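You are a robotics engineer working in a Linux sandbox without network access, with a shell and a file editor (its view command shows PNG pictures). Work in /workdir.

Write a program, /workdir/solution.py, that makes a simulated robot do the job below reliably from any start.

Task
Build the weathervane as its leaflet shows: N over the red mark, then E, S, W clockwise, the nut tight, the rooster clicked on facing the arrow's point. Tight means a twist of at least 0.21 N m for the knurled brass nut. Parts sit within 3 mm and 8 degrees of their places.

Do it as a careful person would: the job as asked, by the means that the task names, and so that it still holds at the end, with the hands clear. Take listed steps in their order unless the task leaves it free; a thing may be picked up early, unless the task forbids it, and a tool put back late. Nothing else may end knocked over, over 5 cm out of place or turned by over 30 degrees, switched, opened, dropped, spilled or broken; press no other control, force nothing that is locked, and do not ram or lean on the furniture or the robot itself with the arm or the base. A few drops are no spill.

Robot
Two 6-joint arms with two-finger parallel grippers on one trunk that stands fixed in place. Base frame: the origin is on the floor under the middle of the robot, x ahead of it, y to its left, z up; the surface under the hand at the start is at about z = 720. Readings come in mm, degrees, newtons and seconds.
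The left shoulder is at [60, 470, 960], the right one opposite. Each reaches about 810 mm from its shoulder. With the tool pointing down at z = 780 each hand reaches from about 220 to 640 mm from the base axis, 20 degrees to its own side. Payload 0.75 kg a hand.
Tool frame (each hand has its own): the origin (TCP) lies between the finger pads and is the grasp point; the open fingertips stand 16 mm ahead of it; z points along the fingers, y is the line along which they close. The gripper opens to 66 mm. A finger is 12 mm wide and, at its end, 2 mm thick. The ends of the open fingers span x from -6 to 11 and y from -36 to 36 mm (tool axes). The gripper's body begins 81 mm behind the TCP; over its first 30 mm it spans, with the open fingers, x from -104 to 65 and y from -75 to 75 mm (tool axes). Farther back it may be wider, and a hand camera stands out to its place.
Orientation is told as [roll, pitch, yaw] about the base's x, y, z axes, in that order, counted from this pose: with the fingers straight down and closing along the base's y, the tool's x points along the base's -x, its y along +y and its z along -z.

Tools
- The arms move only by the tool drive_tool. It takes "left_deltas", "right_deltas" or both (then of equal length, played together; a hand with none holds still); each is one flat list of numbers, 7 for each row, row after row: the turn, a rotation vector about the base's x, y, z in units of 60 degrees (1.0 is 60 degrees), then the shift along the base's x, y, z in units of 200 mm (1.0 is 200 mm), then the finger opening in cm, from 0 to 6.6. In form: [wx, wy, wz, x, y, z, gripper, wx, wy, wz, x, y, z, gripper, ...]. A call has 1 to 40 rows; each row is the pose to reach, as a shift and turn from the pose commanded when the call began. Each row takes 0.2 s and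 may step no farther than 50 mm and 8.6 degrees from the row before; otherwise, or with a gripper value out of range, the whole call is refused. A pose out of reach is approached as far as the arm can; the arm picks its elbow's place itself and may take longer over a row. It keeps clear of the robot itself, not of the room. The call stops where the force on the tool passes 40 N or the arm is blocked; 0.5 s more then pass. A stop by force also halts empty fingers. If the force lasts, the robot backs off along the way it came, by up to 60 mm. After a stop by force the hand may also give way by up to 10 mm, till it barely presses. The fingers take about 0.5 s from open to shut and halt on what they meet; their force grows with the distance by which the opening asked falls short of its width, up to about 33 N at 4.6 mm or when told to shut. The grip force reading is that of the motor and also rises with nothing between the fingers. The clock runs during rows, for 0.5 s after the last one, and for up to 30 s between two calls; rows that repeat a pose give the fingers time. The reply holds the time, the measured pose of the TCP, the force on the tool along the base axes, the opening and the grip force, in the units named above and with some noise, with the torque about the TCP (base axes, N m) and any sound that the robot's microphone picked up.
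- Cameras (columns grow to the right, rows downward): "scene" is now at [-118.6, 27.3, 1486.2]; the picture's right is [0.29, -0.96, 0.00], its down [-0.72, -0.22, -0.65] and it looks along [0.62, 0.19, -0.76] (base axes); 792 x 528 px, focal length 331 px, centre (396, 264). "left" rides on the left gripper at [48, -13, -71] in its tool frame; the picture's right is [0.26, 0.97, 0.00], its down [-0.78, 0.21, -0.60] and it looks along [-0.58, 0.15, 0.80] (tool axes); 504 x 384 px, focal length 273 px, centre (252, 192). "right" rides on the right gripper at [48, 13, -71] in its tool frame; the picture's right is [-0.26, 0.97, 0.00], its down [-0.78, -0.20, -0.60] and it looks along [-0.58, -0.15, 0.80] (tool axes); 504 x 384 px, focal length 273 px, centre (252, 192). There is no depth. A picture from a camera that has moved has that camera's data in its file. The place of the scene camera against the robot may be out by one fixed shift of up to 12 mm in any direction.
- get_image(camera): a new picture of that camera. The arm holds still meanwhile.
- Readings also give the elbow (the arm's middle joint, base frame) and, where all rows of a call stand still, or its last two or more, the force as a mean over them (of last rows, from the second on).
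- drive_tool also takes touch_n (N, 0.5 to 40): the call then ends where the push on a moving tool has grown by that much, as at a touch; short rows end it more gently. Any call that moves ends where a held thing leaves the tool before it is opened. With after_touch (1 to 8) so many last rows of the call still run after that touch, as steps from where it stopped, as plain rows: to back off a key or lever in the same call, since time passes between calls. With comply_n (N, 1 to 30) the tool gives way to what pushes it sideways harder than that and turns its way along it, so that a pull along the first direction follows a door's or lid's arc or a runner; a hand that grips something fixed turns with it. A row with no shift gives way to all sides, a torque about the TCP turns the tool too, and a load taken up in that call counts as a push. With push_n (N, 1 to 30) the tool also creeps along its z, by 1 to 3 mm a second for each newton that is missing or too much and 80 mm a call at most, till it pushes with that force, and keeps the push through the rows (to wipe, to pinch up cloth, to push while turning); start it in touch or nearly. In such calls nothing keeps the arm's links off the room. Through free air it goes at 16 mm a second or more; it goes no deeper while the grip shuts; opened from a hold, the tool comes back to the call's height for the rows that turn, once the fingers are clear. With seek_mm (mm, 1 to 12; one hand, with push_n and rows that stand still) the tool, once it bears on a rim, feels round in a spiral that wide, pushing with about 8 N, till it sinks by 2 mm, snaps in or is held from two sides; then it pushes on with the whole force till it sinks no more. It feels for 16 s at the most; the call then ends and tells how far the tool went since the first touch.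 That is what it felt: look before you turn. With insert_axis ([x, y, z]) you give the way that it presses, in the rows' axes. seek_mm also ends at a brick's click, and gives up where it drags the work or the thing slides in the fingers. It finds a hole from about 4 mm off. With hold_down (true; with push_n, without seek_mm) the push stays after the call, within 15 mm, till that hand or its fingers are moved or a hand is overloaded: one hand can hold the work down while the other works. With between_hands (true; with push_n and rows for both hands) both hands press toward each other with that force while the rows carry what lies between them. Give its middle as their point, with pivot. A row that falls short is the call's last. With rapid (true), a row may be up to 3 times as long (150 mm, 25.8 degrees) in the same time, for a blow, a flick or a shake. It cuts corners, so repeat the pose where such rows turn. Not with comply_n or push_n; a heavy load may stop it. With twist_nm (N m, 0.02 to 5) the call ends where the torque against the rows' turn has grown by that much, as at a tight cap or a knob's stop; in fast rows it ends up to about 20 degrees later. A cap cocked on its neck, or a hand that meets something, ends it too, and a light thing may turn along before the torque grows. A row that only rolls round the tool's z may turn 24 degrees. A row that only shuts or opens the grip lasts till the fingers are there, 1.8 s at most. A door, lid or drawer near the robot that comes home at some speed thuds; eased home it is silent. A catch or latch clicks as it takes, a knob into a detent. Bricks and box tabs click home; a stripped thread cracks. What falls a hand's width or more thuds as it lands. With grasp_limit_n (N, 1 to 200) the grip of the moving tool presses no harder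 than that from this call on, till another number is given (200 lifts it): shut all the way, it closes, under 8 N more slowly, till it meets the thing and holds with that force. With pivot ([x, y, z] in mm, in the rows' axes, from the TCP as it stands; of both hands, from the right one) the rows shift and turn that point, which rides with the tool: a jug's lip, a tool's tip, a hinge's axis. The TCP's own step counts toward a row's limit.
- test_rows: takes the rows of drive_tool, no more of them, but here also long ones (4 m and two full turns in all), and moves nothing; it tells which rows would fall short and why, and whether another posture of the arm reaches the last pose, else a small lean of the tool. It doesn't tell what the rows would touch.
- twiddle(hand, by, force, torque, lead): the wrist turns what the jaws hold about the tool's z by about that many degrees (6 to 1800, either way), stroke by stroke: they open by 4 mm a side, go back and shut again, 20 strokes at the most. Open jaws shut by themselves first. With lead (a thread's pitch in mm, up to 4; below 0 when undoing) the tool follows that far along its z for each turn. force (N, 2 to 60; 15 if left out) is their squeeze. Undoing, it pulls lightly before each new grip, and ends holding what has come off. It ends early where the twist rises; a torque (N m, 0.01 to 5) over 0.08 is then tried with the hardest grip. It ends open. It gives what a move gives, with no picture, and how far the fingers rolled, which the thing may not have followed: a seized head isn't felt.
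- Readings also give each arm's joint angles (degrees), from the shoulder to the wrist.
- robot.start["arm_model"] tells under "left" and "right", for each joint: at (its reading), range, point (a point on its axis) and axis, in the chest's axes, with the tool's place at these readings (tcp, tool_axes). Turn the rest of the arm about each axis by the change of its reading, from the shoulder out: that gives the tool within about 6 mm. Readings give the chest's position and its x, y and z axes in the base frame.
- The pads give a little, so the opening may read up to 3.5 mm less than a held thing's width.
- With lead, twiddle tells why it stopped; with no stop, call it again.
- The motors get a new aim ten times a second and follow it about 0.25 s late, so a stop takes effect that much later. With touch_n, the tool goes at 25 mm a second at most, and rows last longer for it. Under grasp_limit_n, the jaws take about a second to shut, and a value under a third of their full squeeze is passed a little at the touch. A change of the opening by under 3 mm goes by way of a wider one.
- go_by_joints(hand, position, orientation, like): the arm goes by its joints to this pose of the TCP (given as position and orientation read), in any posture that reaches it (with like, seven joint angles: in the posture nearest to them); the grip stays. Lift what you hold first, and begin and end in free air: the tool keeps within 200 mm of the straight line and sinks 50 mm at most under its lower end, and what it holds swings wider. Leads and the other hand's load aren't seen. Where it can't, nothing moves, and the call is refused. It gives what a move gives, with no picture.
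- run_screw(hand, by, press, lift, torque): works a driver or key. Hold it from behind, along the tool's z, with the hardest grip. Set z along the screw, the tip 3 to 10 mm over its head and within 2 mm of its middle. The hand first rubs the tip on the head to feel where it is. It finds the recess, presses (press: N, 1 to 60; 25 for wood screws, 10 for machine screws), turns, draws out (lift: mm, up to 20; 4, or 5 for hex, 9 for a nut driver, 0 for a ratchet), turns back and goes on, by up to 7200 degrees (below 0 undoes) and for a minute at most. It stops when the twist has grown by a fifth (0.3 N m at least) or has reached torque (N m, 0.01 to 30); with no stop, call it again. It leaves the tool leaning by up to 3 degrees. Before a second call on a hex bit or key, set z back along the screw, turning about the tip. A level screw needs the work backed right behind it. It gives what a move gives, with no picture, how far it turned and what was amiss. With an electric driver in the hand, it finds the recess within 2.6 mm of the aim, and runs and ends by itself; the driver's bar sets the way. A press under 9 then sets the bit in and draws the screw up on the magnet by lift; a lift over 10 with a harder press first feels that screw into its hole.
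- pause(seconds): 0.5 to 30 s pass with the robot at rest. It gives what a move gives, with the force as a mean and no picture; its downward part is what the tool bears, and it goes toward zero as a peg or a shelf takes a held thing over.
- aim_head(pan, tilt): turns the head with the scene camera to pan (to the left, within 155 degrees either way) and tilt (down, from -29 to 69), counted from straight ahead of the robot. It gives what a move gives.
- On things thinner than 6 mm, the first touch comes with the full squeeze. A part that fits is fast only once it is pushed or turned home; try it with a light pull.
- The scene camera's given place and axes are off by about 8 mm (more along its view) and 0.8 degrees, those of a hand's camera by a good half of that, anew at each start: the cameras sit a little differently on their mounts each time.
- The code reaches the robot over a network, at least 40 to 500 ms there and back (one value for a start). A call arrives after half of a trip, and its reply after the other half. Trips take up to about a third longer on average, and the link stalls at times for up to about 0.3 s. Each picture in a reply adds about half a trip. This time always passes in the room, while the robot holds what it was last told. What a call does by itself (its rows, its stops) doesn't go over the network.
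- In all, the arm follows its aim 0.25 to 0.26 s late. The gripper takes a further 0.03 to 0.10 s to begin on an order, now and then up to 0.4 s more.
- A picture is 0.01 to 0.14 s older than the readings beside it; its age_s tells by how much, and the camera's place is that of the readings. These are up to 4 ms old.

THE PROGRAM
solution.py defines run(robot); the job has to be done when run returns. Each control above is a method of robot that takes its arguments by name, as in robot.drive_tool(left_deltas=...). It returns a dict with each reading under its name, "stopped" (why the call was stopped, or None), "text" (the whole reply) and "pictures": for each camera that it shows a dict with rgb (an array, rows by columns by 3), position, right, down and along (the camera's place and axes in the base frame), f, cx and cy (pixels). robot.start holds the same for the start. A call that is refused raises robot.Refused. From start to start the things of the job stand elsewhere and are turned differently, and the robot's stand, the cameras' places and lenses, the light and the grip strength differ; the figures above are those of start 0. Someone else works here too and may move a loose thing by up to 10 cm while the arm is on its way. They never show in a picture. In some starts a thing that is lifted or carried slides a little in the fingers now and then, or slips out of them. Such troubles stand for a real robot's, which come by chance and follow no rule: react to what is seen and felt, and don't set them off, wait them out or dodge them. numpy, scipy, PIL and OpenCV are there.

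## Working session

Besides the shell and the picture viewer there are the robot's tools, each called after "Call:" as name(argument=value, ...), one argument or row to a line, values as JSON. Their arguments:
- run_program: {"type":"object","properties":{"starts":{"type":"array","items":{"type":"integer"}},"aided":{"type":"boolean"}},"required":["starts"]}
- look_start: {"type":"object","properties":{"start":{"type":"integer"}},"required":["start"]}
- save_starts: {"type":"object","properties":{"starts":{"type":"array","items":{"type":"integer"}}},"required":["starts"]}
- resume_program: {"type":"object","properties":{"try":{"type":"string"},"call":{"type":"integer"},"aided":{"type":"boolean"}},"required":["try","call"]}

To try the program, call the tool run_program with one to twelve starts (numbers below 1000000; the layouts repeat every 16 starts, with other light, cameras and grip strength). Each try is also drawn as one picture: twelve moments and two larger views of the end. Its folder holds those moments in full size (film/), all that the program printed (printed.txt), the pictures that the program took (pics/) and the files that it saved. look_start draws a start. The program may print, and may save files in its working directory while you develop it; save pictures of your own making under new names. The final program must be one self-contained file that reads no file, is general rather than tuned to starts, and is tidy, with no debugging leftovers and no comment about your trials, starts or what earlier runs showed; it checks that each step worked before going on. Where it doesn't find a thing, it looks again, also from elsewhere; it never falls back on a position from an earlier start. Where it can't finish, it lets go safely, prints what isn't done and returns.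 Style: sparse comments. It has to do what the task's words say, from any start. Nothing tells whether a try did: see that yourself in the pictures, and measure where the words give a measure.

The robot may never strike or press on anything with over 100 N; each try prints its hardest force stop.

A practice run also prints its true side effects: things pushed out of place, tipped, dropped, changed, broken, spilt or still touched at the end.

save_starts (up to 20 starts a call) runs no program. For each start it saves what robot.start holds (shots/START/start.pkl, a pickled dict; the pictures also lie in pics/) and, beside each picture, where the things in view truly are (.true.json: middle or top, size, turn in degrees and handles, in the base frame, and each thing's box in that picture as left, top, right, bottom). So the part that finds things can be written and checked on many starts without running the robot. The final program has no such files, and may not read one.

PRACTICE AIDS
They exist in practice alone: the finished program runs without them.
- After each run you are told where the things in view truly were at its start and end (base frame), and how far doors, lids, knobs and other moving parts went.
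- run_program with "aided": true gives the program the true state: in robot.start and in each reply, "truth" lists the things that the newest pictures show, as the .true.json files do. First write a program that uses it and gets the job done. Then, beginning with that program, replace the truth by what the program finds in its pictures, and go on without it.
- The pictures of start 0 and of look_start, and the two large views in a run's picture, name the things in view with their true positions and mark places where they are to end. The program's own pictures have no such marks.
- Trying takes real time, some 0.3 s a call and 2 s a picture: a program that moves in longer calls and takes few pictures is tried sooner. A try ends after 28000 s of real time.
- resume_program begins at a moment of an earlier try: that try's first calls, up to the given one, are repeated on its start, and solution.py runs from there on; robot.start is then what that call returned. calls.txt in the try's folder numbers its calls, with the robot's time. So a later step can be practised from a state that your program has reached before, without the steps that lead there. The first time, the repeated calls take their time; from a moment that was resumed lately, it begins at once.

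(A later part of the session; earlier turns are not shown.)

```bash
cd /workdir/dev; cat p7_plan.py
```

```text
# ---------------------------------------------------------------- choosing grips and places

PAD = np.array([2.5, 0.0, 9.0])
FLIP, ACROSS, QUARTERS, ROUND = (0, 180), (90, 270), (0, 90, 180, 270), tuple(range(0, 360, 15))
HOLDS = {
    # where the pads go (x, z), the part's width there, its turns against the hand, a cost
    "base": [(0, 47, 7.8, QUARTERS, 0), (0, 65, 7.8, QUARTERS, 1.5)],
    "cupola": [(0, 34, 56, QUARTERS, 0)],
    "roof": [(0, 30, 22, QUARTERS, 0)],
    "large ball": [(0, 16, 36, ROUND, 0)],
    "cross": [(0, 16.5, 24, QUARTERS, 0)],
    "small ball": [(0, 12, 27, ROUND, 0)],
    "nut": [(0, 11, 27.5, ROUND, 0)],
    "N": [(0, 37, 5, FLIP, 0), (0, 41, 27, ACROSS, 3)],
    "E": [(0, 37, 5, FLIP, 0), (0, 47, 24.4, ACROSS, 3)],
    "S": [(0, 37, 5, FLIP, 0), (0, 43, 26, ACROSS, 4)],
    "W": [(0, 37, 5, FLIP, 0), (0, 49, 37.4, ACROSS, 3)],
    "arrow": [(0, 13, 18, (0, 15, -15, 30, -30, 180, 165, 195, 150, 210), 0), (0, 32.5, 5.5, ROUND, 4)]
             + [(x, 19, 5, FLIP, 2 + abs(x) / 25) for x in (-50, -25, 25, 50, 72)],
    "rooster": [(0, 48, 6.5, FLIP, 0), (0, 58, 6.5, FLIP, 1.5)],
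}
SYMMETRY = {name: HOLDS[name][0][3] for name in ("cupola", "roof", "large ball", "cross", "small ball", "nut", "W")} | {"block": FLIP}
STACK = {"cupola": 20, "roof": 72, "large ball": 106, "cross": 134, "small ball": 150, "nut": 170}
NUT_LOOSE, ARROW_SEAT, ROOSTER_SEAT, PIN, TAB = 176.0, 188.0, 23.0, 11.0, 12.0
SLOTS = {name: rz(turn) @ shift(SLOT_RADIUS, 0, 16 - TAB) @ rz(facing)
         for name, turn, facing in zip(LETTERS, (-90, 180, 90, 0), (180, 180, 0, 0))}
ORDER = [*STACK, *LETTERS, "arrow", "rooster"]
BULK = {"base": [(57, 57, 0, 20), (4, 4, 0, 205)], "cupola": [(28, 28, 20, 72)], "roof": [(36, 36, 72, 85), (18, 18, 85, 106)],
        "large ball": [(17, 17, 106, 134)], "cross": [(77, 7, 134, 150)], "W": [(83, 3, 150, 188)]}
RELAY = 6.0


def alike(name, pose):
    """The poses in which the part looks the same as in this one."""
    return pose @ np.array([rz(turn) for turn in SYMMETRY.get(name, (0,))])


def needs(name):
    """The parts that have to be on before this one."""
    return list(STACK) if name in LETTERS else ORDER[:ORDER.index(name)]


def place(name):
    """Where the leaflet shows a part, seen from the base."""
    if name in LETTERS:
        return raised(SLOTS[name], STACK["cross"])
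    return shift(0, 0, STACK.get(name, ARROW_SEAT + ROOSTER_SEAT * (name == "rooster")))


def seat(name, scene):
    """Where a part has to go, given how the part that carries it stands."""
    if name in LETTERS:
        return scene["cross"] @ rz(90 * round(wrap(heading(scene["base"]) - heading(scene["cross"])) / 90)) @ SLOTS[name]
    return raised(scene["arrow"], ROOSTER_SEAT) if name == "rooster" else scene["base"] @ place(name)


def gates(name):
    """The heights over its place at which a part meets something that it has to slip onto or into."""
    if name in LETTERS or name == "rooster":
        return [PIN if name == "rooster" else TAB]
    height = place(name)[2, 3]
    return [top - height for top in (ROD_TOP, LEDGE) if top > height]


def foreseen(scene, site, name):
    """The scene with the base on the site and everything mounted that comes before this part."""
    return {**scene, "base": site, **{done: site @ place(done) for done in ORDER[:ORDER.index(name)]}}


def over_nut(base, height, turn=0.0):
    """The tool's pose that holds the nut from above with its bottom at this height."""
    return base @ raised(rz(turn), height + 11 + PAD[2]) @ ry(180)


class Plan:
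    """One way to take a part and bring it to a goal; grip is the tool's pose in the part's frame."""

    def __init__(self, arm, grip, width, goal):
        self.arm, self.grip, self.width, self.goal = arm, grip, width, goal
        self.opening = min(OPEN, width + 13)


@cache
def grips_for(name):
    """All the tool poses in which the part can be held, with their widths and costs."""
    rows = []
    for x, z, width, turns, cost in HOLDS[name]:
        fingers = np.concatenate([FINGER_SKIN[s] + (0, s * (width / 2 + 0.8), 0) for s in (-1, 1)])
        for turn, tilt in product(turns, range(-80, 81, 5)):
            inset = 12 * np.sign(tilt) * (name == "cupola")
            grip = shift(x, 0, z) @ rz(turn) @ shift(-inset, 0, 0) @ pointing(0, tilt) @ shift(*-PAD)
            if SHAPES[name].gap(apply(grip, fingers), 1) > 0:
                rows.append((grip, width, cost + (tilt / 40) ** 2 + 0.3 * (tilt < 0)))
    return [np.array(column) for column in zip(*rows)]


def awkward(arm, tools, rise=30):
    return strain(arm.solve([tools, backed(tools, 45), raised(tools, rise)])).max(0)


class Planner:
    """Searches arms, grips and goals for the least awkward way that is in reach and clear."""

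    def __init__(self, rig, name, scene, rise=30):
        self.arms, self.name, self.start, self.rise, self.memo = rig.arms, name, scene[name], rise, {}
        rest = {other: pose for other, pose in scene.items() if other != name}
        self.rooms = {arm: Room(rig, arm, rest, others=()) for arm in rig.arms}
        self.grips, self.widths, self.costs = grips_for(name)

    def tight(self, arm, tools, opening, part_pose=None):
        """A cost for how closely the hand passes things along a line of tool poses."""
        path = arm.line(tools, 16)
        if path is None:
            return np.inf
        gap, room, count = 14, self.rooms[arm], 2 * len(FINGER_SKIN[1])
        for q in path:
            points = arm.skin(arm.frames(q), opening)
            gap = min(gap, room.gap(points[count:], gap + 2) - 2)
            gap = min(gap, 4 * room.gap(points[:count], 4)) if gap >= 3 else gap
            if part_pose is not None and gap >= 3:
                points, shape = apply(inv(part_pose), points), SHAPES[self.name]
                gap = min(gap, shape.gap(points[count:], gap), 8 * shape.gap(points[:count], 2))
            if gap < 3:
                return np.inf
        return ((14 - gap) / 6) ** 2 + 0.3 * strain(path).max()

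    def end_cost(self, plan, taking):
        """A cost for coming to the part with open fingers and lifting it, or for lowering it and leaving."""
        pose, rise = (self.start, 30) if taking else (plan.goal, self.rise)
        arm, tool = plan.arm, pose @ plan.grip
        key = arm, plan.width, (tool[:3].round(2) + 0.0).tobytes()
        if key not in self.memo:
            cost = self.tight(arm, [tool, backed(tool, 45)], plan.opening, pose)
            self.memo[key] = cost if cost == np.inf else cost + self.tight(arm, [tool, raised(tool, rise)], plan.width)
        return self.memo[key]

    def best(self, goals, most=30.0, extra=0.0):
        """The cheapest plan to any of the goals (poses of the part), or None."""
        costs = np.array([self.costs + awkward(arm, self.start @ self.grips) + awkward(arm, goals[:, None] @ self.grips, self.rise)
                          for arm in self.arms])
        costs += np.reshape(extra, (-1, 1))
        stage = np.zeros(costs.shape, int)
        while costs.min() < most:
            a, g, k = np.unravel_index(costs.argmin(), costs.shape)
            plan = Plan(self.arms[a], self.grips[k], self.widths[k], goals[g])
            if stage[a, g, k] == 2:
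                plan.cost = costs[a, g, k]
                return plan
            entries = (a, g, k) if stage[a, g, k] else (a, slice(None), k)
            costs[entries] += self.end_cost(plan, not stage[a, g, k]) - 0.3
            stage[entries] += 1
        return None


def mounting(rig, name, scene, most=30.0):
    """The arrow may go on pointing any way, as it can be turned on its pin afterwards."""
    planner, goal = Planner(rig, name, scene, gates(name)[0] + 20), seat(name, scene)
    if name == "arrow":
        return planner.best(np.array([goal @ rz(turn) for turn in ROUND]), most, 3.5 * np.sign(ROUND))
    return planner.best(alike(name, goal), most)


def crowding(name, points):
    """A cost for a hand's points, seen from the base, coming near what is mounted before this part."""
    before = ORDER[:ORDER.index(name)] + ["base"]
    x, y, z = np.abs(points[..., 0]), np.abs(points[..., 1]), points[..., 2]
    far, near = np.maximum(x, y), np.minimum(x, y)
    gap = np.min([np.maximum(np.maximum(far - a, near - b), np.maximum(low - z, z - high)).min(-1, initial=99)
                  for part in BULK if part in before for a, b, low, high in BULK[part]], 0)
    return np.where(gap < 4, np.inf, (np.maximum(16 - gap, 0) / 6) ** 2)


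def outlook(rig, name, scene, sites):
    """For each site of the base, roughly what it would cost to mount the part from where it lies."""
    planner = Planner(rig, name, {other: pose for other, pose in scene.items() if other not in ["base"] + ORDER[:ORDER.index(name)]})
    seats, backs, least = alike(name, place(name)), np.linalg.inv(sites), np.full(len(sites), np.inf)
    seats = seats[::len(seats) // 6 or 1]
    for arm in rig.arms:
        hand = np.concatenate([BODY_SKIN[arm.sign][::3], *(FINGER_SKIN[s][::8] + (0, 12 * s, 0) for s in (-1, 1))])
        hand = np.r_[hand, hand - (0, 0, 45)]
        costs = planner.costs + awkward(arm, planner.start @ planner.grips)
        picks = np.argsort(costs)[:(costs < (14 if name in LETTERS else RELAY)).sum()]
        for k in picks[::len(picks) // 20 or 1]:
            grip = planner.grips[k]
            cost = costs[k] + planner.end_cost(Plan(arm, grip, planner.widths[k], None), True)
            cost += crowding(name, apply(seats[0] @ grip, hand[:len(hand) // 2])) if name in LETTERS else 0
            if cost < np.inf:
                cost = cost + awkward(arm, sites[:, None] @ seats @ grip, gates(name)[0] + 20).min(1)
                better, points = cost < least, apply(planner.start @ grip, hand)
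                points = points[points[:, 2] < sites[0, 2, 3] + ROD_TOP + 15]
                cost = cost[better] + crowding(name, points @ backs[better, :3, :3].swapaxes(1, 2) + backs[better, None, :3, 3])
                least[better] = np.minimum(least[better], cost)
    return least


def board_spots(board, xs, ys):
    return apply(board, [(x, y, BOARD_TOP) for x in xs for y in ys])


def holder_points(board):
    return apply(board, np.concatenate([rect(28, 16, 21, x, y) for x, y in HOLDERS]))


def slab_gap(start, site, points):
    """How near the base's slab comes to the points while it slides to the site."""
    return min(np.abs(apply(inv(pose), points)[:, :2]).max(1).min() for pose in blend(start, site, 8)) - 57


def in_the_way(scene, site, name):
    points, base = apply(scene[name], SHAPES[name].points[::6]), scene["base"]
    return site is not base and slab_gap(base, site, points) < min(15, slab_gap(base, base, points) - 1)


def rate_sites(rig, scene):
    """Poses that the base can be slid to, and roughly what the job would cost there."""
    base, board = scene["base"], scene["board"]
    loose = [name for name in ORDER if name in scene]
    spots = np.array([frame(p, base[:3, :3]) for p in [base[:3, 3], *board_spots(board, range(-180, 181, 20), range(-80, 81, 20))]])
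    reach = np.min([strain(arm.solve(over_nut(spots, NUT_LOOSE + 35, turn))) for arm in rig.arms for turn in QUARTERS], 0)
    sites, costs = [], []
    for k, turn in product(np.flatnonzero(reach < 1.5), range(-60, 61, 15)):
        site = spots[k] @ rz(turn) if k or turn else base
        edge = (np.abs(apply(inv(board) @ site, rect(114, 114, 0))[:, :2]) - (270, 140)).max()
        if site is base or (edge < 12 and slab_gap(base, site, holder_points(board)) > 15):
            near = [name for name in loose if apart(scene[name], blend(base, site, 2)[0])[0] < 110 + SHAPES[name].radius + apart(base, site)[0] / 2]
            moved = [name for name in near if in_the_way(scene, site, name)]
            if len(moved) < 3:
                sites.append((site, moved))
                costs.append(3 * reach[k] + apart(base, site)[0] / 100 + abs(turn) / 90 + 2 * (site is not base))
    for name in set(loose) - {"arrow"} if sites else ():
        direct = np.minimum(outlook(rig, name, scene, np.array([site for site, _ in sites])), 30 if name in LETTERS else RELAY + 2)
        costs += np.where([name in moved for _, moved in sites], RELAY + 2, direct)
    return [site for site, _ in sites], np.array(costs)


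def free_poses(name, scene, site):
    """Poses on the board in which the part would stand clear of everything, with their costs."""
    shape, turns = SHAPES[name], SYMMETRY.get(name)
    others = [apply(pose, SHAPES[other].points[::5]) for other, pose in scene.items() if other not in (name, "board")]
    others += [holder_points(scene["board"])] + [apply(pose, SHAPES["base"].points[::12]) for pose in blend(scene["base"], site, 4)]
    tree = cKDTree(np.concatenate(others)[:, :2])
    yaws = (0,) if turns is ROUND else range(0, 90 if turns is QUARTERS else 360, 15 if turns is QUARTERS else 30)
    poses = np.array([frame(p) @ rz(yaw) for p in board_spots(scene["board"], range(-225, 226, 25), range(-100, 101, 25)) for yaw in yaws])
    outline = shape.points[::len(shape.points) // 40]
    gaps = tree.query(outline @ poses[:, :2, :3].swapaxes(1, 2) + poses[:, None, :2, 3])[0].min(1)
    distances = np.linalg.norm(poses[:, :2, 3] - site[:2, 3], axis=1)
    fine = (gaps > 20) & (distances > 100)
    return poses[fine], (np.maximum(50 - gaps, 0) / 20)[fine] ** 2 + (np.maximum(180 - distances, 0) / 35)[fine] ** 2


def free_holders(name, scene):
    poses = np.array([scene["board"] @ shift(x, y, BOARD_TOP) @ rz(turn) for x, y in HOLDERS for turn in FLIP])
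    return poses[[all(apart(pose, scene[other])[0] > 20 for other in scene if other != name) for pose in poses]]


def putting_down(rig, arm, scene):
    """A plan that puts what the hand holds on a free spot (a letter in a free holder), or None."""
    name, grip = arm.held.name, inv(arm.held.local)
    if name in LETTERS:
        poses = free_holders(name, scene)
        costs = np.zeros(len(poses))
    else:
        poses, costs = free_poses(name, scene, scene["base"])
        costs = np.repeat(costs, len(SYMMETRY.get(name, (0,))))
        poses = alike(name, poses[:, None]).reshape(-1, 4, 4)
    costs, planner = costs + awkward(arm, poses @ grip), Planner(rig, name, scene)
    plans = [Plan(arm, grip, arm.plan.width, poses[k]) for k in np.argsort(costs)[:200:1 + len(costs) // 500] if costs[k] < np.inf]
    return next((plan for plan in plans if planner.end_cost(plan, False) < np.inf), None)


def staging(rig, name, scene, site):
    """A plan that sets the part down on a spot from which it can be mounted on the site, or None."""
    turns = SYMMETRY.get(name)
    poses, costs = free_poses(name, scene, site)
    grips, _, prices = (column[::5 if turns is ROUND else 2] for column in grips_for(name))
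    first, second = [], []
    for arm in rig.arms:
        there = prices + awkward(arm, poses[:, None] @ grips)
        leaving = awkward(arm, alike(name, scene[name])[:, None] @ grips).min(0)
        first.append((there + leaving).min(1, initial=np.inf))
        second.append((there + awkward(arm, alike(name, site @ place(name))[:, None] @ grips, gates(name)[0] + 20).min(0)).min(1, initial=np.inf))
    costs += np.min(first, 0) + 1.5 * np.min(second, 0)
    planner = Planner(rig, name, scene)
    for _ in range(14 if len(poses) else 0):
        if costs.min() < np.inf:
            pose = poses[costs.argmin()]
            plan = planner.best(alike(name, pose), 16)
            if plan and mounting(rig, name, {**foreseen(scene, site, name), name: pose}, RELAY):
                return plan
            costs += 4 * (np.linalg.norm(poses[:, :2, 3] - pose[:2, 3], axis=1) < 40) * (poses[:, :2, 0] @ pose[:2, 0] > 0.8)
    return None


def shoving(rig, name, scene, goal):
    """A plan that slides or turns a part to the goal without lifting it, or None."""
    plan = Planner(rig, name, scene, 10).best(goal[None])
    poses = [scene[name], *blend(scene[name], goal, 6)]
    return plan if plan and plan.arm.line([pose @ plan.grip for pose in poses], 16) is not None else None


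def easiest_letter(rig, names, scene):
    plans = [(mounting(rig, name, scene), name) for name in names]
    return min(plans, key=lambda option: option[0].cost if option[0] else np.inf)


def rehearse(rig, scene, site):
    """What building on the site would cost, and which parts would first have to be set elsewhere."""
    scene, relays = dict(scene), []
    cleared = {name: pose for name, pose in scene.items() if name not in ORDER or not in_the_way(scene, site, name)}
    if site is not scene["base"] and not shoving(rig, "base", cleared, site):
        return 2000, []
    cost, ahead, letters = 0.0, foreseen(scene, site, "N"), [name for name in LETTERS if name in scene]
    while letters:
        plan, name = easiest_letter(rig, letters, ahead)
        if plan is None:
            return 1000 + 100 * len(letters), []
        cost, ahead[name] = cost + plan.cost + 3 * max(0, plan.cost - RELAY), plan.goal
        letters.remove(name)
    for name in [name for name in ORDER if name in scene and name not in LETTERS]:
        plan = None if in_the_way(scene, site, name) else mounting(rig, name, foreseen(scene, site, name), 16)
        relay = staging(rig, name, scene, site) if plan is None or plan.cost > RELAY + 3 else None
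        if relay:
            scene[name] = relay.goal
            relays.append(name)
        cost += RELAY + 2 if relay else plan.cost if plan else 100
    return cost, relays


def choose_site(rig, scene):
    """Where on the board to build, so that the arms can do every step, and which parts to move first."""
    (sites, costs), tried = rate_sites(rig, scene), []
    while len(tried) < min(len(sites), 14) and (len(tried) < 2 or min(tried)[0] > 45 + 3 * len(tried)):
        k = costs.argmin()
        cost, relays = rehearse(rig, scene, sites[k])
        tried.append((cost + 2 * (sites[k] is not scene["base"]), k, relays))
        costs += [8 * math.exp(-(d / 35) ** 2 - (a / 25) ** 2) for d, a in (apart(sites[k], site) for site in sites)]
    _, k, relays = min(tried, default=(0, None, []))
    return scene["base"] if k is None else sites[k], relays
```

```bash
cd /workdir/dev; cat p8_find.py
```

```text
# ---------------------------------------------------------------- finding the parts

SURE, CLEAR = 0.42, 0.6
SEARCH = ("cross", "cupola", "roof", "rooster", "arrow", "large ball", "small ball", "nut")
REVERSIBLE = ("cupola", "large ball", "small ball")
CLOSE_UPS = ((-35, 60), (35, 55), (0, 80), (-10, 45), (60, 70), (-60, 70))
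TOUR = (((0, 70), 40, 40, 240), ((-180, 100), 0, 70, 290), ((-170, -90), -40, 80, 290), ((0, 70), -50, 65, 230), ((140, 30), 0, 50, 330))
DIRECTIONS = np.array([apply(rz(137.508 * k) @ ry(math.degrees(math.acos(1 - (k + 0.5) / 150))), UP) for k in range(300)], np.float32)
RIM = np.concatenate([np.linspace(a, b, 8)[1:-1] for a, b in zip(rect(2, 2, 0), np.roll(rect(2, 2, 0), 1, 0))])
PAINT = {"board": (RIM * (279, 149, 0), RIM * (261, 131, 0) + (0, 0, BOARD_TOP), 0.05),
         "base": (RIM * (85, 85, 0), RIM * (45, 45, 0) + (0, 0, 20), 0.03)}


@cache
def sketches(name):
    """For each direction of sight, evenly spread points and tangents of the edges that show."""
    shape, rows = SHAPES[name], []
    for direction in DIRECTIONS:
        i, contour = shape.outline(shape.middle + (250 + 2 * shape.radius) * direction)
        length = np.cumsum(np.linalg.norm(np.cross(shape.along[i], direction), axis=1) * np.where(contour, 1, 0.6))
        i = i[np.searchsorted(length, (np.arange(120) + 0.5) / 120 * length[-1])]
        rows.append([shape.points[i], shape.along[i]])
    return np.array(rows, np.float32)


def rate(name, poses, shots, reach, every=1):
    """How well the part's edges agree with all the shots, for many poses at once."""
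    sketch, total, seen = sketches(name)[:, :, ::every], np.zeros(len(poses)), np.full(len(poses), 0.45)
    for shot in shots:
        view, local = shot.view, (inv(shot.camera) @ poses).astype(np.float32)
        middles = local[:, :3, :3] @ SHAPES[name].middle.astype(np.float32) + local[:, :3, 3]
        k = np.flatnonzero((middles[:, 2] > 60) & view.holds(view.project(middles), -0.7 * SHAPES[name].radius))
        turns = local[k, :3, :3]
        lines = sketch[((middles[k, None] @ turns)[:, 0] @ DIRECTIONS.T).argmin(1)]
        (x, y, z), (dx, dy, dz) = (turns[:, None] @ lines.swapaxes(2, 3)).transpose(1, 2, 0, 3)
        depth = np.maximum(z + local[k, 2, 3:], 1)
        x, y = (x + local[k, 0, 3:]) / depth, (y + local[k, 1, 3:]) / depth
        bins = (np.arctan2(dx - x * dz, y * dz - dy) * (BINS / np.pi) + (BINS + 0.5)).astype(np.int32) % BINS
        u, v = (np.clip(c * view.f + float(middle + 0.5), 0, size - 1).astype(np.int32)
                for c, middle, size in zip((x, y), view.centre, view.size.tolist()))
        pixels = v * view.size[0] + u
        free, weight = shot.free.take(pixels), np.minimum(shot.range / middles[k, 2], 1.2) ** 2
        total[k] += weight * (view.response(reach).take(bins * shot.free.size + pixels) * free).mean(1) / 120
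        seen[k] += weight * free.mean(1)
    return total / seen + paint(name, poses, shots)


def leaders(poses, values, count, distance, angle):
    """The indices of the best poses that differ from each other."""
    values, picks = values.copy(), []
    for _ in range(count):
        picks.append(values.argmax())
        best = poses[picks[-1]]
        near = np.linalg.norm(poses[:, :3, 3] - best[:3, 3], axis=1) < distance
        values[near & ((poses[:, :3, :3] * best[:3, :3]).sum((1, 2)) >= 1 + 2 * math.cos(angle * DEG) - 1e-6)] = -9
    return picks


def climb(name, poses, shots, stages, tilts=0):
    """Moves each pose about at random to where it agrees best; stages are (reach, mm). Tilts may vary where told."""
    rng, shape = np.random.default_rng(0), SHAPES[name]
    freedom = np.ones((len(poses), 1, 6))
    freedom[:, 0, 2:5] = np.reshape(tilts, (-1, 1))
    freedom[..., 3:] *= 1.5 / shape.radius
    for reach, size in stages:
        steps = rng.normal(size=(80, 6)) * np.linspace(0, 1.3 * size, 80)[:, None] * freedom
        cloud = np.repeat(poses[:, None], 80, 1)
        cloud[..., :3, :3] = Rotation.from_rotvec(steps[..., 3:].reshape(-1, 3)).as_matrix().reshape(-1, 80, 3, 3) @ cloud[..., :3, :3]
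        cloud[..., :3, 3] += steps[..., :3] + (poses[:, None, :3, :3] - cloud[..., :3, :3]) @ shape.middle
        values = rate(name, cloud.reshape(-1, 4, 4), shots, reach, 2 if reach > 2 else 1).reshape(len(poses), -1)
        poses = cloud[np.arange(len(poses)), values.argmax(1)]
    return poses, values.max(1)


def sweep(name, spots, attitudes, shots, reach, count=24):
    """The best few of all the poses that have one of the attitudes on one of the spots."""
    found = []
    for attitude in attitudes:
        poses = np.repeat(attitude[None], len(spots), 0)
        poses[:, :3, 3] += spots
        poses = poses[np.argsort(-rate(name, poses, shots, reach, 9))[:100 + len(poses) // 10]]
        values = rate(name, poses, shots, reach, 2)
        found += [(poses[k], values[k]) for k in leaders(poses, values, max(4, count // len(attitudes)), 14, 180)]
    poses, values = map(np.array, zip(*found))
    return poses[leaders(poses, values, count, 14, 20)]


def grid(xs, ys, step, z):
    return np.array([(x, y, z) for x in np.arange(*xs, step) for y in np.arange(*ys, step)], float)


def redness(shot, poses, points):
    """How much redder than green the shot is at the points of each pose; NaN where it can't tell."""
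    local = inv(shot.camera) @ poses
    pixels = shot.view.project(points @ local[:, :3, :3].swapaxes(1, 2) + local[:, None, :3, 3])
    u, v = np.moveaxis(np.clip(pixels.round(), 0, shot.view.size - 1).astype(int), -1, 0)
    red, green, _ = np.moveaxis(shot.view.rgb[v, u] + 10.0, -1, 0)
    return np.where(shot.free[v, u], (red - green) / (red + green), np.nan)


def paint(name, poses, shots):
    """How well the colours agree: a grey board on a reddish table, a green base on the board."""
    if name not in PAINT:
        return 0
    redder, greener, most = PAINT[name]
    steps = [np.nan_to_num(redness(shot, poses, redder) - redness(shot, poses, greener)) for shot in shots]
    return 0.4 * np.clip(np.array(steps) / most, -1, 1).mean((0, 2))


class Shot:
    """A picture (of a hand, or else of the head) with the arms' postures at the time."""

    def __init__(self, rig, arm=None):
        self.arm, self.range = arm, 280.0 if arm else 1000.0
        self.view = rig.snap(arm) if arm else View(rig.robot.get_image(camera="scene")["pictures"]["scene"])
        self.postures = [(other.q, other.opening) for other in rig.arms]
        self.settle(rig)

    def settle(self, rig, parts=True):
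        """Notes where the camera was by all that is known now, and which pixels show nothing known."""
        self.camera = self.arm.camera.pose() if self.arm else self.view.told
        self.covers = rig.covers(self.camera)
        self.free = np.zeros(self.view.size[::-1], np.uint8)
        self.free[3:-3, 3:-3] = 1
        self.hide(TRUNK_PLATE.solids, np.eye(4))
        for shape, pose in (solid for arm in rig.arms for solid in arm.solids()):
            self.hide(shape.solids, pose)
        self.open = cv2.erode(self.free, np.ones((21, 21), np.uint8))
        for part in rig.known() * parts:
            self.hide(part.shape.solids[part.name == "board":], part.pose())

    def shows(self, points):
        """Which of the points lie near enough and clear of the hands."""
        local = apply(inv(self.camera), points)
        u, v = np.clip(self.view.project(local).round(), 0, self.view.size - 1).astype(int).T
        return (local[:, 2] > 60) & (np.linalg.norm(local, axis=1) < 480) & (self.open[v, u] > 0)

    def hide(self, solids, pose):
        for solid in solids:
            corners = apply(inv(self.camera) @ pose, solid.reshape(-1, 3))
            ahead, behind = corners[corners[:, 2] > 10], corners[corners[:, 2] <= 10]
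            cuts = [a + (b - a) * (a[2] - 10) / (a[2] - b[2]) for a in ahead for b in behind]
            if len(ahead):
                hull = cv2.convexHull(self.view.project(np.array([*ahead, *cuts])).round().astype(np.int32))
                cv2.fillConvexPoly(self.free, hull, 0)
                cv2.polylines(self.free, [hull], True, 0, 4)


def attitudes(name, tumbled):
    """The ways a part may stand, or else lie, each resting on the plane z = 0."""
    shape, turns = SHAPES[name], SYMMETRY.get(name)
    sides = [rx(50), rx(90), rx(180)] if turns is ROUND else [rx(90), rx(-90), ry(90), ry(-90), rx(180)]
    poses = []
    for side in sides if tumbled else [np.eye(4)]:
        side = raised(side, -apply(side, shape.corners)[:, 2].min())
        period = 360 if not turns or abs(side[2, 2]) < 0.9 else turns[1]
        poses += [rz(yaw) @ side for yaw in np.arange(0, period, min(30 if turns is ROUND else 15, 700 / shape.radius))]
    return poses


class Finder:
    def __init__(self, rig):
        self.rig, self.parts, self.shots = rig, rig.parts, []
        self.board, self.base = rig.parts["board"], rig.parts["base"]
        self.head, self.closer = None, cycle(CLOSE_UPS)

    def stand_on_board(self, part):
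        local = inv(self.board.pose()) @ part.pose()
        self.rig.belief.expect(self.board, part, shift(*local[:2, 3], BOARD_TOP) @ rz(heading(local)), spread(50, 0.2, 0.1, 50))

    def visit(self, arm, target, bearing, dip, distance):
        """Takes a picture of a point from a direction that is counted from the arm's own."""
        x, y, _ = target - arm.origin[:3, 3]
        wanted = apply(rz(math.degrees(math.atan2(y, x)) + bearing * arm.sign) @ ry(dip), (1, 0, 0))
        self.rig.park(self.rig.other(arm))
        if self.rig.face(arm, target[None], (distance, distance + 50, distance + 100), lambda sights: 12 * (1 - sights @ wanted), but=[self.base]):
            self.shots.append(Shot(self.rig, arm))

    def nearer_arm(self, point):
        return min(self.rig.arms, key=lambda arm: np.linalg.norm(point - arm.origin[:3, 3]))

    def inspect(self, point, distance=210):
        for _ in range(2):
            self.visit(self.nearer_arm(point), point, *next(self.closer), distance)

    def tour(self):
        for arm in self.rig.arms:
            for (x, y), *direction in TOUR:
                self.visit(arm, apply(self.board.pose(), (x * arm.sign, y, 30)), *direction)

    def fill_gaps(self):
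        """Looks at the places that fewer than two shots show."""
        spots = self.spots(step=30, margin=-25) + (0, 0, 10)
        spots = spots[spots[:, 0] > TRUNK_PLATE.high[0] + 50]
        near = np.linalg.norm(spots[:, None] - spots, axis=2) < 100
        tries = np.zeros(len(spots))
        for _ in range(5):
            seen = np.sum([shot.shows(spots) for shot in self.shots], 0)
            gaps = near @ (np.maximum(2 - seen, 0) * (tries < 2))
            if gaps.max() > 7:
                spot = spots[gaps.argmax()]
                self.visit(self.nearer_arm(spot), spot, *next(self.closer), 290)
                tries += near[gaps.argmax()]

    def replay(self, shots):
        """Yields the shots, each time with the arms set as they stood then."""
        now = [(arm.q, arm.opening) for arm in self.rig.arms]
        for shot in [*shots, None]:
            for arm, (q, opening) in zip(self.rig.arms, shot.postures if shot else now):
                arm.joints.read(q)
                arm.tool.fade(0.0, FLEX)
                arm.tool.local, arm.opening = np.eye(4), opening
            if shot:
                yield shot

    def refresh(self):
        for shot in self.replay(self.shots):
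            shot.settle(self.rig)

    def refine(self, part, least=SURE):
        for shot in self.replay(self.shots):
            self.rig.fit(shot.arm.camera, shot.view, part, least, share=0.3)

    def overview(self):
        """The head's picture, and the poses in it that look most like the base, with their scores."""
        for arm in self.rig.arms:
            self.rig.park(arm)
        shots = [Shot(self.rig)]
        shots[0].settle(self.rig, False)
        poses = sweep("base", grid((250, 700), (-300, 400), 7, TABLE + BOARD_TOP), [rz(yaw) for yaw in range(0, 90, 7)], shots, 2)
        return shots[0], *climb("base", poses, shots, ((2, 5), (2, 3), (1, 2), (1, 1.5)))

    def spot_base(self):
        for pan, tilt in ((0, 52), (25, 55), (-20, 55), (10, 62)):
            shot, poses, values = self.overview()
            if values.max() > 0.5:
                return shot, poses[values.argmax()]
            self.rig.call("aim_head", pan=pan, tilt=tilt)
        raise Trouble("the base is nowhere to be seen")

    def find_board(self, shots, middle, reach, yaws):
        """Finds the board, which lies under the base with its long side toward the robot."""
        base = self.base.pose()
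        spots = grid((-reach, reach), (-reach, reach), min(9, reach / 8), base[2, 3] - BOARD_TOP) + (*middle[:2], 0)
        poses = sweep("board", spots, [rz(yaw) for yaw in yaws], shots, 4, 40)
        poses, values = climb("board", poses, shots, ((4, 5), (4, 3), (2, 2), (2, 1)))
        self.board.set(self.base, inv(base) @ poses[values.argmax()], spread(3, 0.3, 0.2, 0.8))
        self.board.attach(None)

    def calibrate(self, shots):
        """Learns the errors of arms and cameras from the fingers and the base, surest fits first."""
        rig, left = self.rig, list(shots)
        for shot in self.replay(left):
            rig.fit_fingers(shot.arm, shot.view)
        for least, share in ((0.7, 0.7), (0.66, 0.6), (0.62, 0.5), (0.56, 0.3)):
            for shot in self.replay(left):
                fit = rig.fit(shot.arm.camera, shot.view, self.base, least, UNMARKED, share)
                if fit and fit.score > least:
                    left.remove(shot)
        return [shot for shot in shots if shot not in left]

    def find_mark(self):
        """Turns the base's model by quarters so that its mark lies where the shots show red."""
        poses = np.array([self.base.pose() @ rz(turn) for turn in QUARTERS])
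        red = np.array([redness(shot, poses, rect(14, 5, 20, 0, -39)).mean(1) for shot in self.shots])
        red = np.nansum(red - red.mean(1, keepdims=True), 0)
        self.base.set(self.board, inv(self.board.pose()) @ poses[red.argmax()], spread(1, 0.2, 0.1, 0.5))
        self.base.attach(None)

    def overhang(self, points):
        """How far points lie outside the board's edge."""
        return (np.abs(apply(inv(self.board.pose()), points)[..., :2]) - (270, 140)).max(-1)

    def spots(self, step=6, margin=0):
        """Points on the board and on the table around it."""
        spots = apply(self.board.pose(), grid((-330 - margin, 345 + margin), (-190 - margin, 280 + margin), step, 0))
        spots[:, 2] += np.interp(self.overhang(spots), (0, 18), (BOARD_TOP, 0))
        return spots

    def judge(self, part, pose, shots=None):
        """The share of the part's edges that the shots show if it stands about so, and their length."""
        found = length = 0.0
        for shot in shots or self.shots:
            covers = [cover for cover in shot.covers if cover[0] is not part.shape]
            fit = measure(shot.view, part.shape, inv(shot.camera) @ pose, spread(0.8, 0.8, 1, 1.5), covers)
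            if fit:
                found, length = found + fit.score * fit.trace.length, length + fit.trace.length
        return found / (length + 120), length

    def perches(self, name):
        """Poses in which a part stands in a holder, or on its seat or on the way down to it."""
        poses = [self.board.pose() @ shift(x, y, BOARD_TOP) @ rz(turn) for x, y in HOLDERS for turn in FLIP] * (name in LETTERS)
        if name in ORDER and all(self.parts[other].built for other in needs(name)):
            turns = range(0, 360, 6) if name in ("arrow", "rooster") else (0,) if SYMMETRY.get(name) is ROUND else range(0, 360, 15)
            goal = seat(name, self.rig.scene())
            poses += [raised(goal, height) @ rz(turn) for height in np.arange(0, gates(name)[0] + 2, 3) for turn in turns]
        return np.array(poses)

    def candidates(self, part, spots, tumbled):
        """The likeliest poses of a part with their scores, best first."""
        name, shots, perches = part.name, self.shots, self.perches(part.name)
        poses = sweep(name, spots, attitudes(name, tumbled), shots, 4, 20)
        tilts = tumbled | (np.abs(self.overhang(poses[:, :3, 3])) < part.shape.radius)
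        if len(perches):
            poses = np.r_[poses, perches[leaders(perches, rate(name, perches, shots, 2, 2), 4, 5, 20)]]
            tilts = np.r_[tilts, [0.4] * 4]
        poses, values = climb(name, poses, shots, ((4, 4), (4, 3), (2, 3), (2, 2)), tilts)
        picks = leaders(poses, values, 7, 8, 40 if SYMMETRY.get(name) is ROUND else 15)
        poses, _ = climb(name, poses[picks], shots, ((2, 3), (2, 2), (2, 1.4), (2, 1), (1, 0.7)), np.maximum(tilts[picks], 0.15))
        return sorted(((self.judge(part, pose)[0], pose) for pose in poses), key=lambda found: -found[0])

    def accept(self, part, pose):
        """Takes a find for true; what stands about level on the board or the table stands exactly so."""
        if part.name in REVERSIBLE and pose[2, 2] < 0:
            pose = pose @ shift(0, 0, part.shape.high[2]) @ rx(180)
        x, y, z = (inv(self.board.pose()) @ pose)[:3, 3]
        over = self.overhang(pose[:3, 3])
        level = BOARD_TOP * (over < 0)
        part.set(None, pose, spread(2, 2, 3, 3))
        if lean(pose) < 6 and abs(z - level) < 4 and not -4 < over < part.shape.radius:
            local = shift(x, y, level) @ rz(heading(pose) - heading(self.board.pose()))
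            part.set(self.board, local, spread(2, 0.4, 0.4, 3))
            part.attach(None)
        self.refine(part)
        self.refresh()

    def find(self, part):
        """Searches the shots for a part, and takes close-ups of doubtful finds."""
        spots, inspected = self.spots(), []
        for k in range(7):
            found = self.candidates(part, spots, False)
            if found[0][0] < CLEAR:
                found = sorted(found + self.candidates(part, spots, True), key=lambda found: 0.04 * (lean(found[1]) > 30) - found[0])
            middles = [apply(pose, part.shape.middle) for _, pose in found]
            fresh = [middle for middle in middles if all(np.linalg.norm(middle - other) > 30 for other in inspected)]
            score, pose = found[0]
            plain = lean(pose) < 6 and abs(self.overhang(pose[:3, 3])) > part.shape.radius
            looked = not fresh or fresh[0] is not middles[0]
            if score > (0.52 if looked else CLEAR if plain else 1):
                return self.accept(part, pose)
            inspected.append(fresh[0] if fresh and k % 3 != 2 else middles[0])
            self.inspect(inspected[-1])
        raise Trouble("the %s is nowhere to be seen" % part.name)

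    def read_letters(self, names, shots):
        """Assigns letters to the holders as the shots show them; they are likelier to face the robot."""
        poses = np.array([self.board.pose() @ shift(x, y, BOARD_TOP) @ rz(turn) for x, y in HOLDERS for turn in FLIP])
        scores = np.array([[self.judge(self.parts[name], pose, shots)[0] for pose in poses] for name in names]).reshape(-1, 4, 2) + (0.02, 0)
        for i, k in zip(*linear_sum_assignment(-scores.max(2))):
            if scores[i, k].max() > 0.36:
                self.parts[names[i]].set(self.board, shift(*HOLDERS[k], BOARD_TOP) @ rz(FLIP[scores[i, k].argmax()]), spread(0.8, 0.3, 1.5, 2))
                self.parts[names[i]].attach(None)
        self.refresh()

    def find_letters(self, names):
        """Reads the letters in the holders from the front."""
        middle, count = apply(self.board.pose(), (*np.mean(HOLDERS, 0), 42)), len(self.shots)
        arm = self.nearer_arm(middle)
        x, y, _ = middle - arm.origin[:3, 3]
        front = wrap(heading(self.board.pose()) + 90 - math.degrees(math.atan2(y, x))) * arm.sign
        for aside, turn in ((-35, 15), (35, -15), (0, 0)):
            self.visit(arm, middle + aside * self.board.pose()[:3, 0], front + turn, 40, 180)
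        for name in names:
            self.parts[name].known = False
        self.refresh()
        self.read_letters(names, self.shots[count:])
        for name in names:
            if self.parts[name].known:
                self.refine(self.parts[name])

    def find_missing(self):
        missing = [name for name in SEARCH if not self.parts[name].known]
        letters = [name for name in LETTERS if not self.parts[name].known]
        if letters:
            self.read_letters(letters, self.shots)
        for name in missing:
            self.find(self.parts[name])
        if letters:
            self.rig.searching = not all(self.parts[name].known for name in letters)
            self.find_letters(letters)
        for name in letters:
            if not self.parts[name].known:
                self.rig.searching = True
                self.find(self.parts[name])
        self.rig.searching, self.shots = False, []

    def find_block(self):
        """A block behind the board, if it is there, has to be kept clear of."""
        spots = self.spots()
        score, pose = self.candidates(self.parts["block"], spots[self.overhang(spots) > 30], False)[0]
        if score > 0.54:
            self.accept(self.parts["block"], pose)

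    def survey(self):
        """Finds everything for the first time, and calibrates the arms on the way."""
        rig = self.rig
        for arm in rig.arms:
            arm.anchor()
            arm.swing([arm.home])
        overview, first = self.spot_base()
        self.base.set(None, first, spread(12, 0.3, 0.2, 3))
        overview.settle(rig)
        self.find_board([overview], first[:3, 3], 220, np.arange(-165, -14, 2.5))
        rig.searching = True
        for arm in rig.arms:
            self.visit(arm, apply(first, (0, 0, 20)), 0, 55, 300)
        shots, self.board.known = self.calibrate(self.shots), False
        self.refresh()
        overview.camera = self.base.pose() @ inv(first) @ overview.camera
        self.find_board([overview, *shots], self.base.pose()[:3, 3], 220, np.arange(-165, -14, 2.5))
        self.tour()
        self.calibrate([shot for shot in self.shots if shot not in shots])
        board, self.board.known, self.base.known = self.board.pose(), False, False
        self.refresh()
        self.find_board(self.shots, board[:3, 3], 40, heading(board) + np.arange(-3, 3.1, 1))
        self.find_mark()
        self.refine(self.board)
        self.refine(self.base)
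        self.head = self.base.pose() @ inv(first @ rz(90 * round(wrap(heading(self.base.pose()) - heading(first)) / 90)))
        self.refresh()
        self.fill_gaps()
        self.find_block()
        self.find_missing()

    def follow_base(self):
        """Checks by the head's picture whether the base has been moved."""
        (_, poses, values), before = self.overview(), self.base.pose()
        poses = self.head @ poses
        distances = np.linalg.norm((poses - before)[:, :2, 3], axis=1)
        k = (values + 0.1 * (distances < 15) - (distances > 130)).argmax()
        turn = wrap(heading(poses[k]) - heading(before), 90)
        if distances[k] > 15 or abs(turn) > 8:
            self.base.set(None, frame((*poses[k, :2, 3], before[2, 3]), before[:3, :3]) @ rz(turn), spread(8, 0.3, 0.2, 4))
        else:
            self.base.loosen(spread(5, 0, 0, 3))

    def take_stock(self):
        """Looks over everything anew; parts that aren't where they were are searched for."""
        self.rig.searching, self.shots = True, []
        self.follow_base()
        self.tour()
        self.calibrate(self.shots)
        self.refresh()
        self.fill_gaps()
        for part in [self.parts[name] for name in ORDER]:
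            if part.known and not (part.built and part.name in STACK):
                score, length = self.judge(part, part.pose())
                if score < 0.46 * length / (length + 120):
                    part.lose()
        self.refresh()
        self.find_missing()
```

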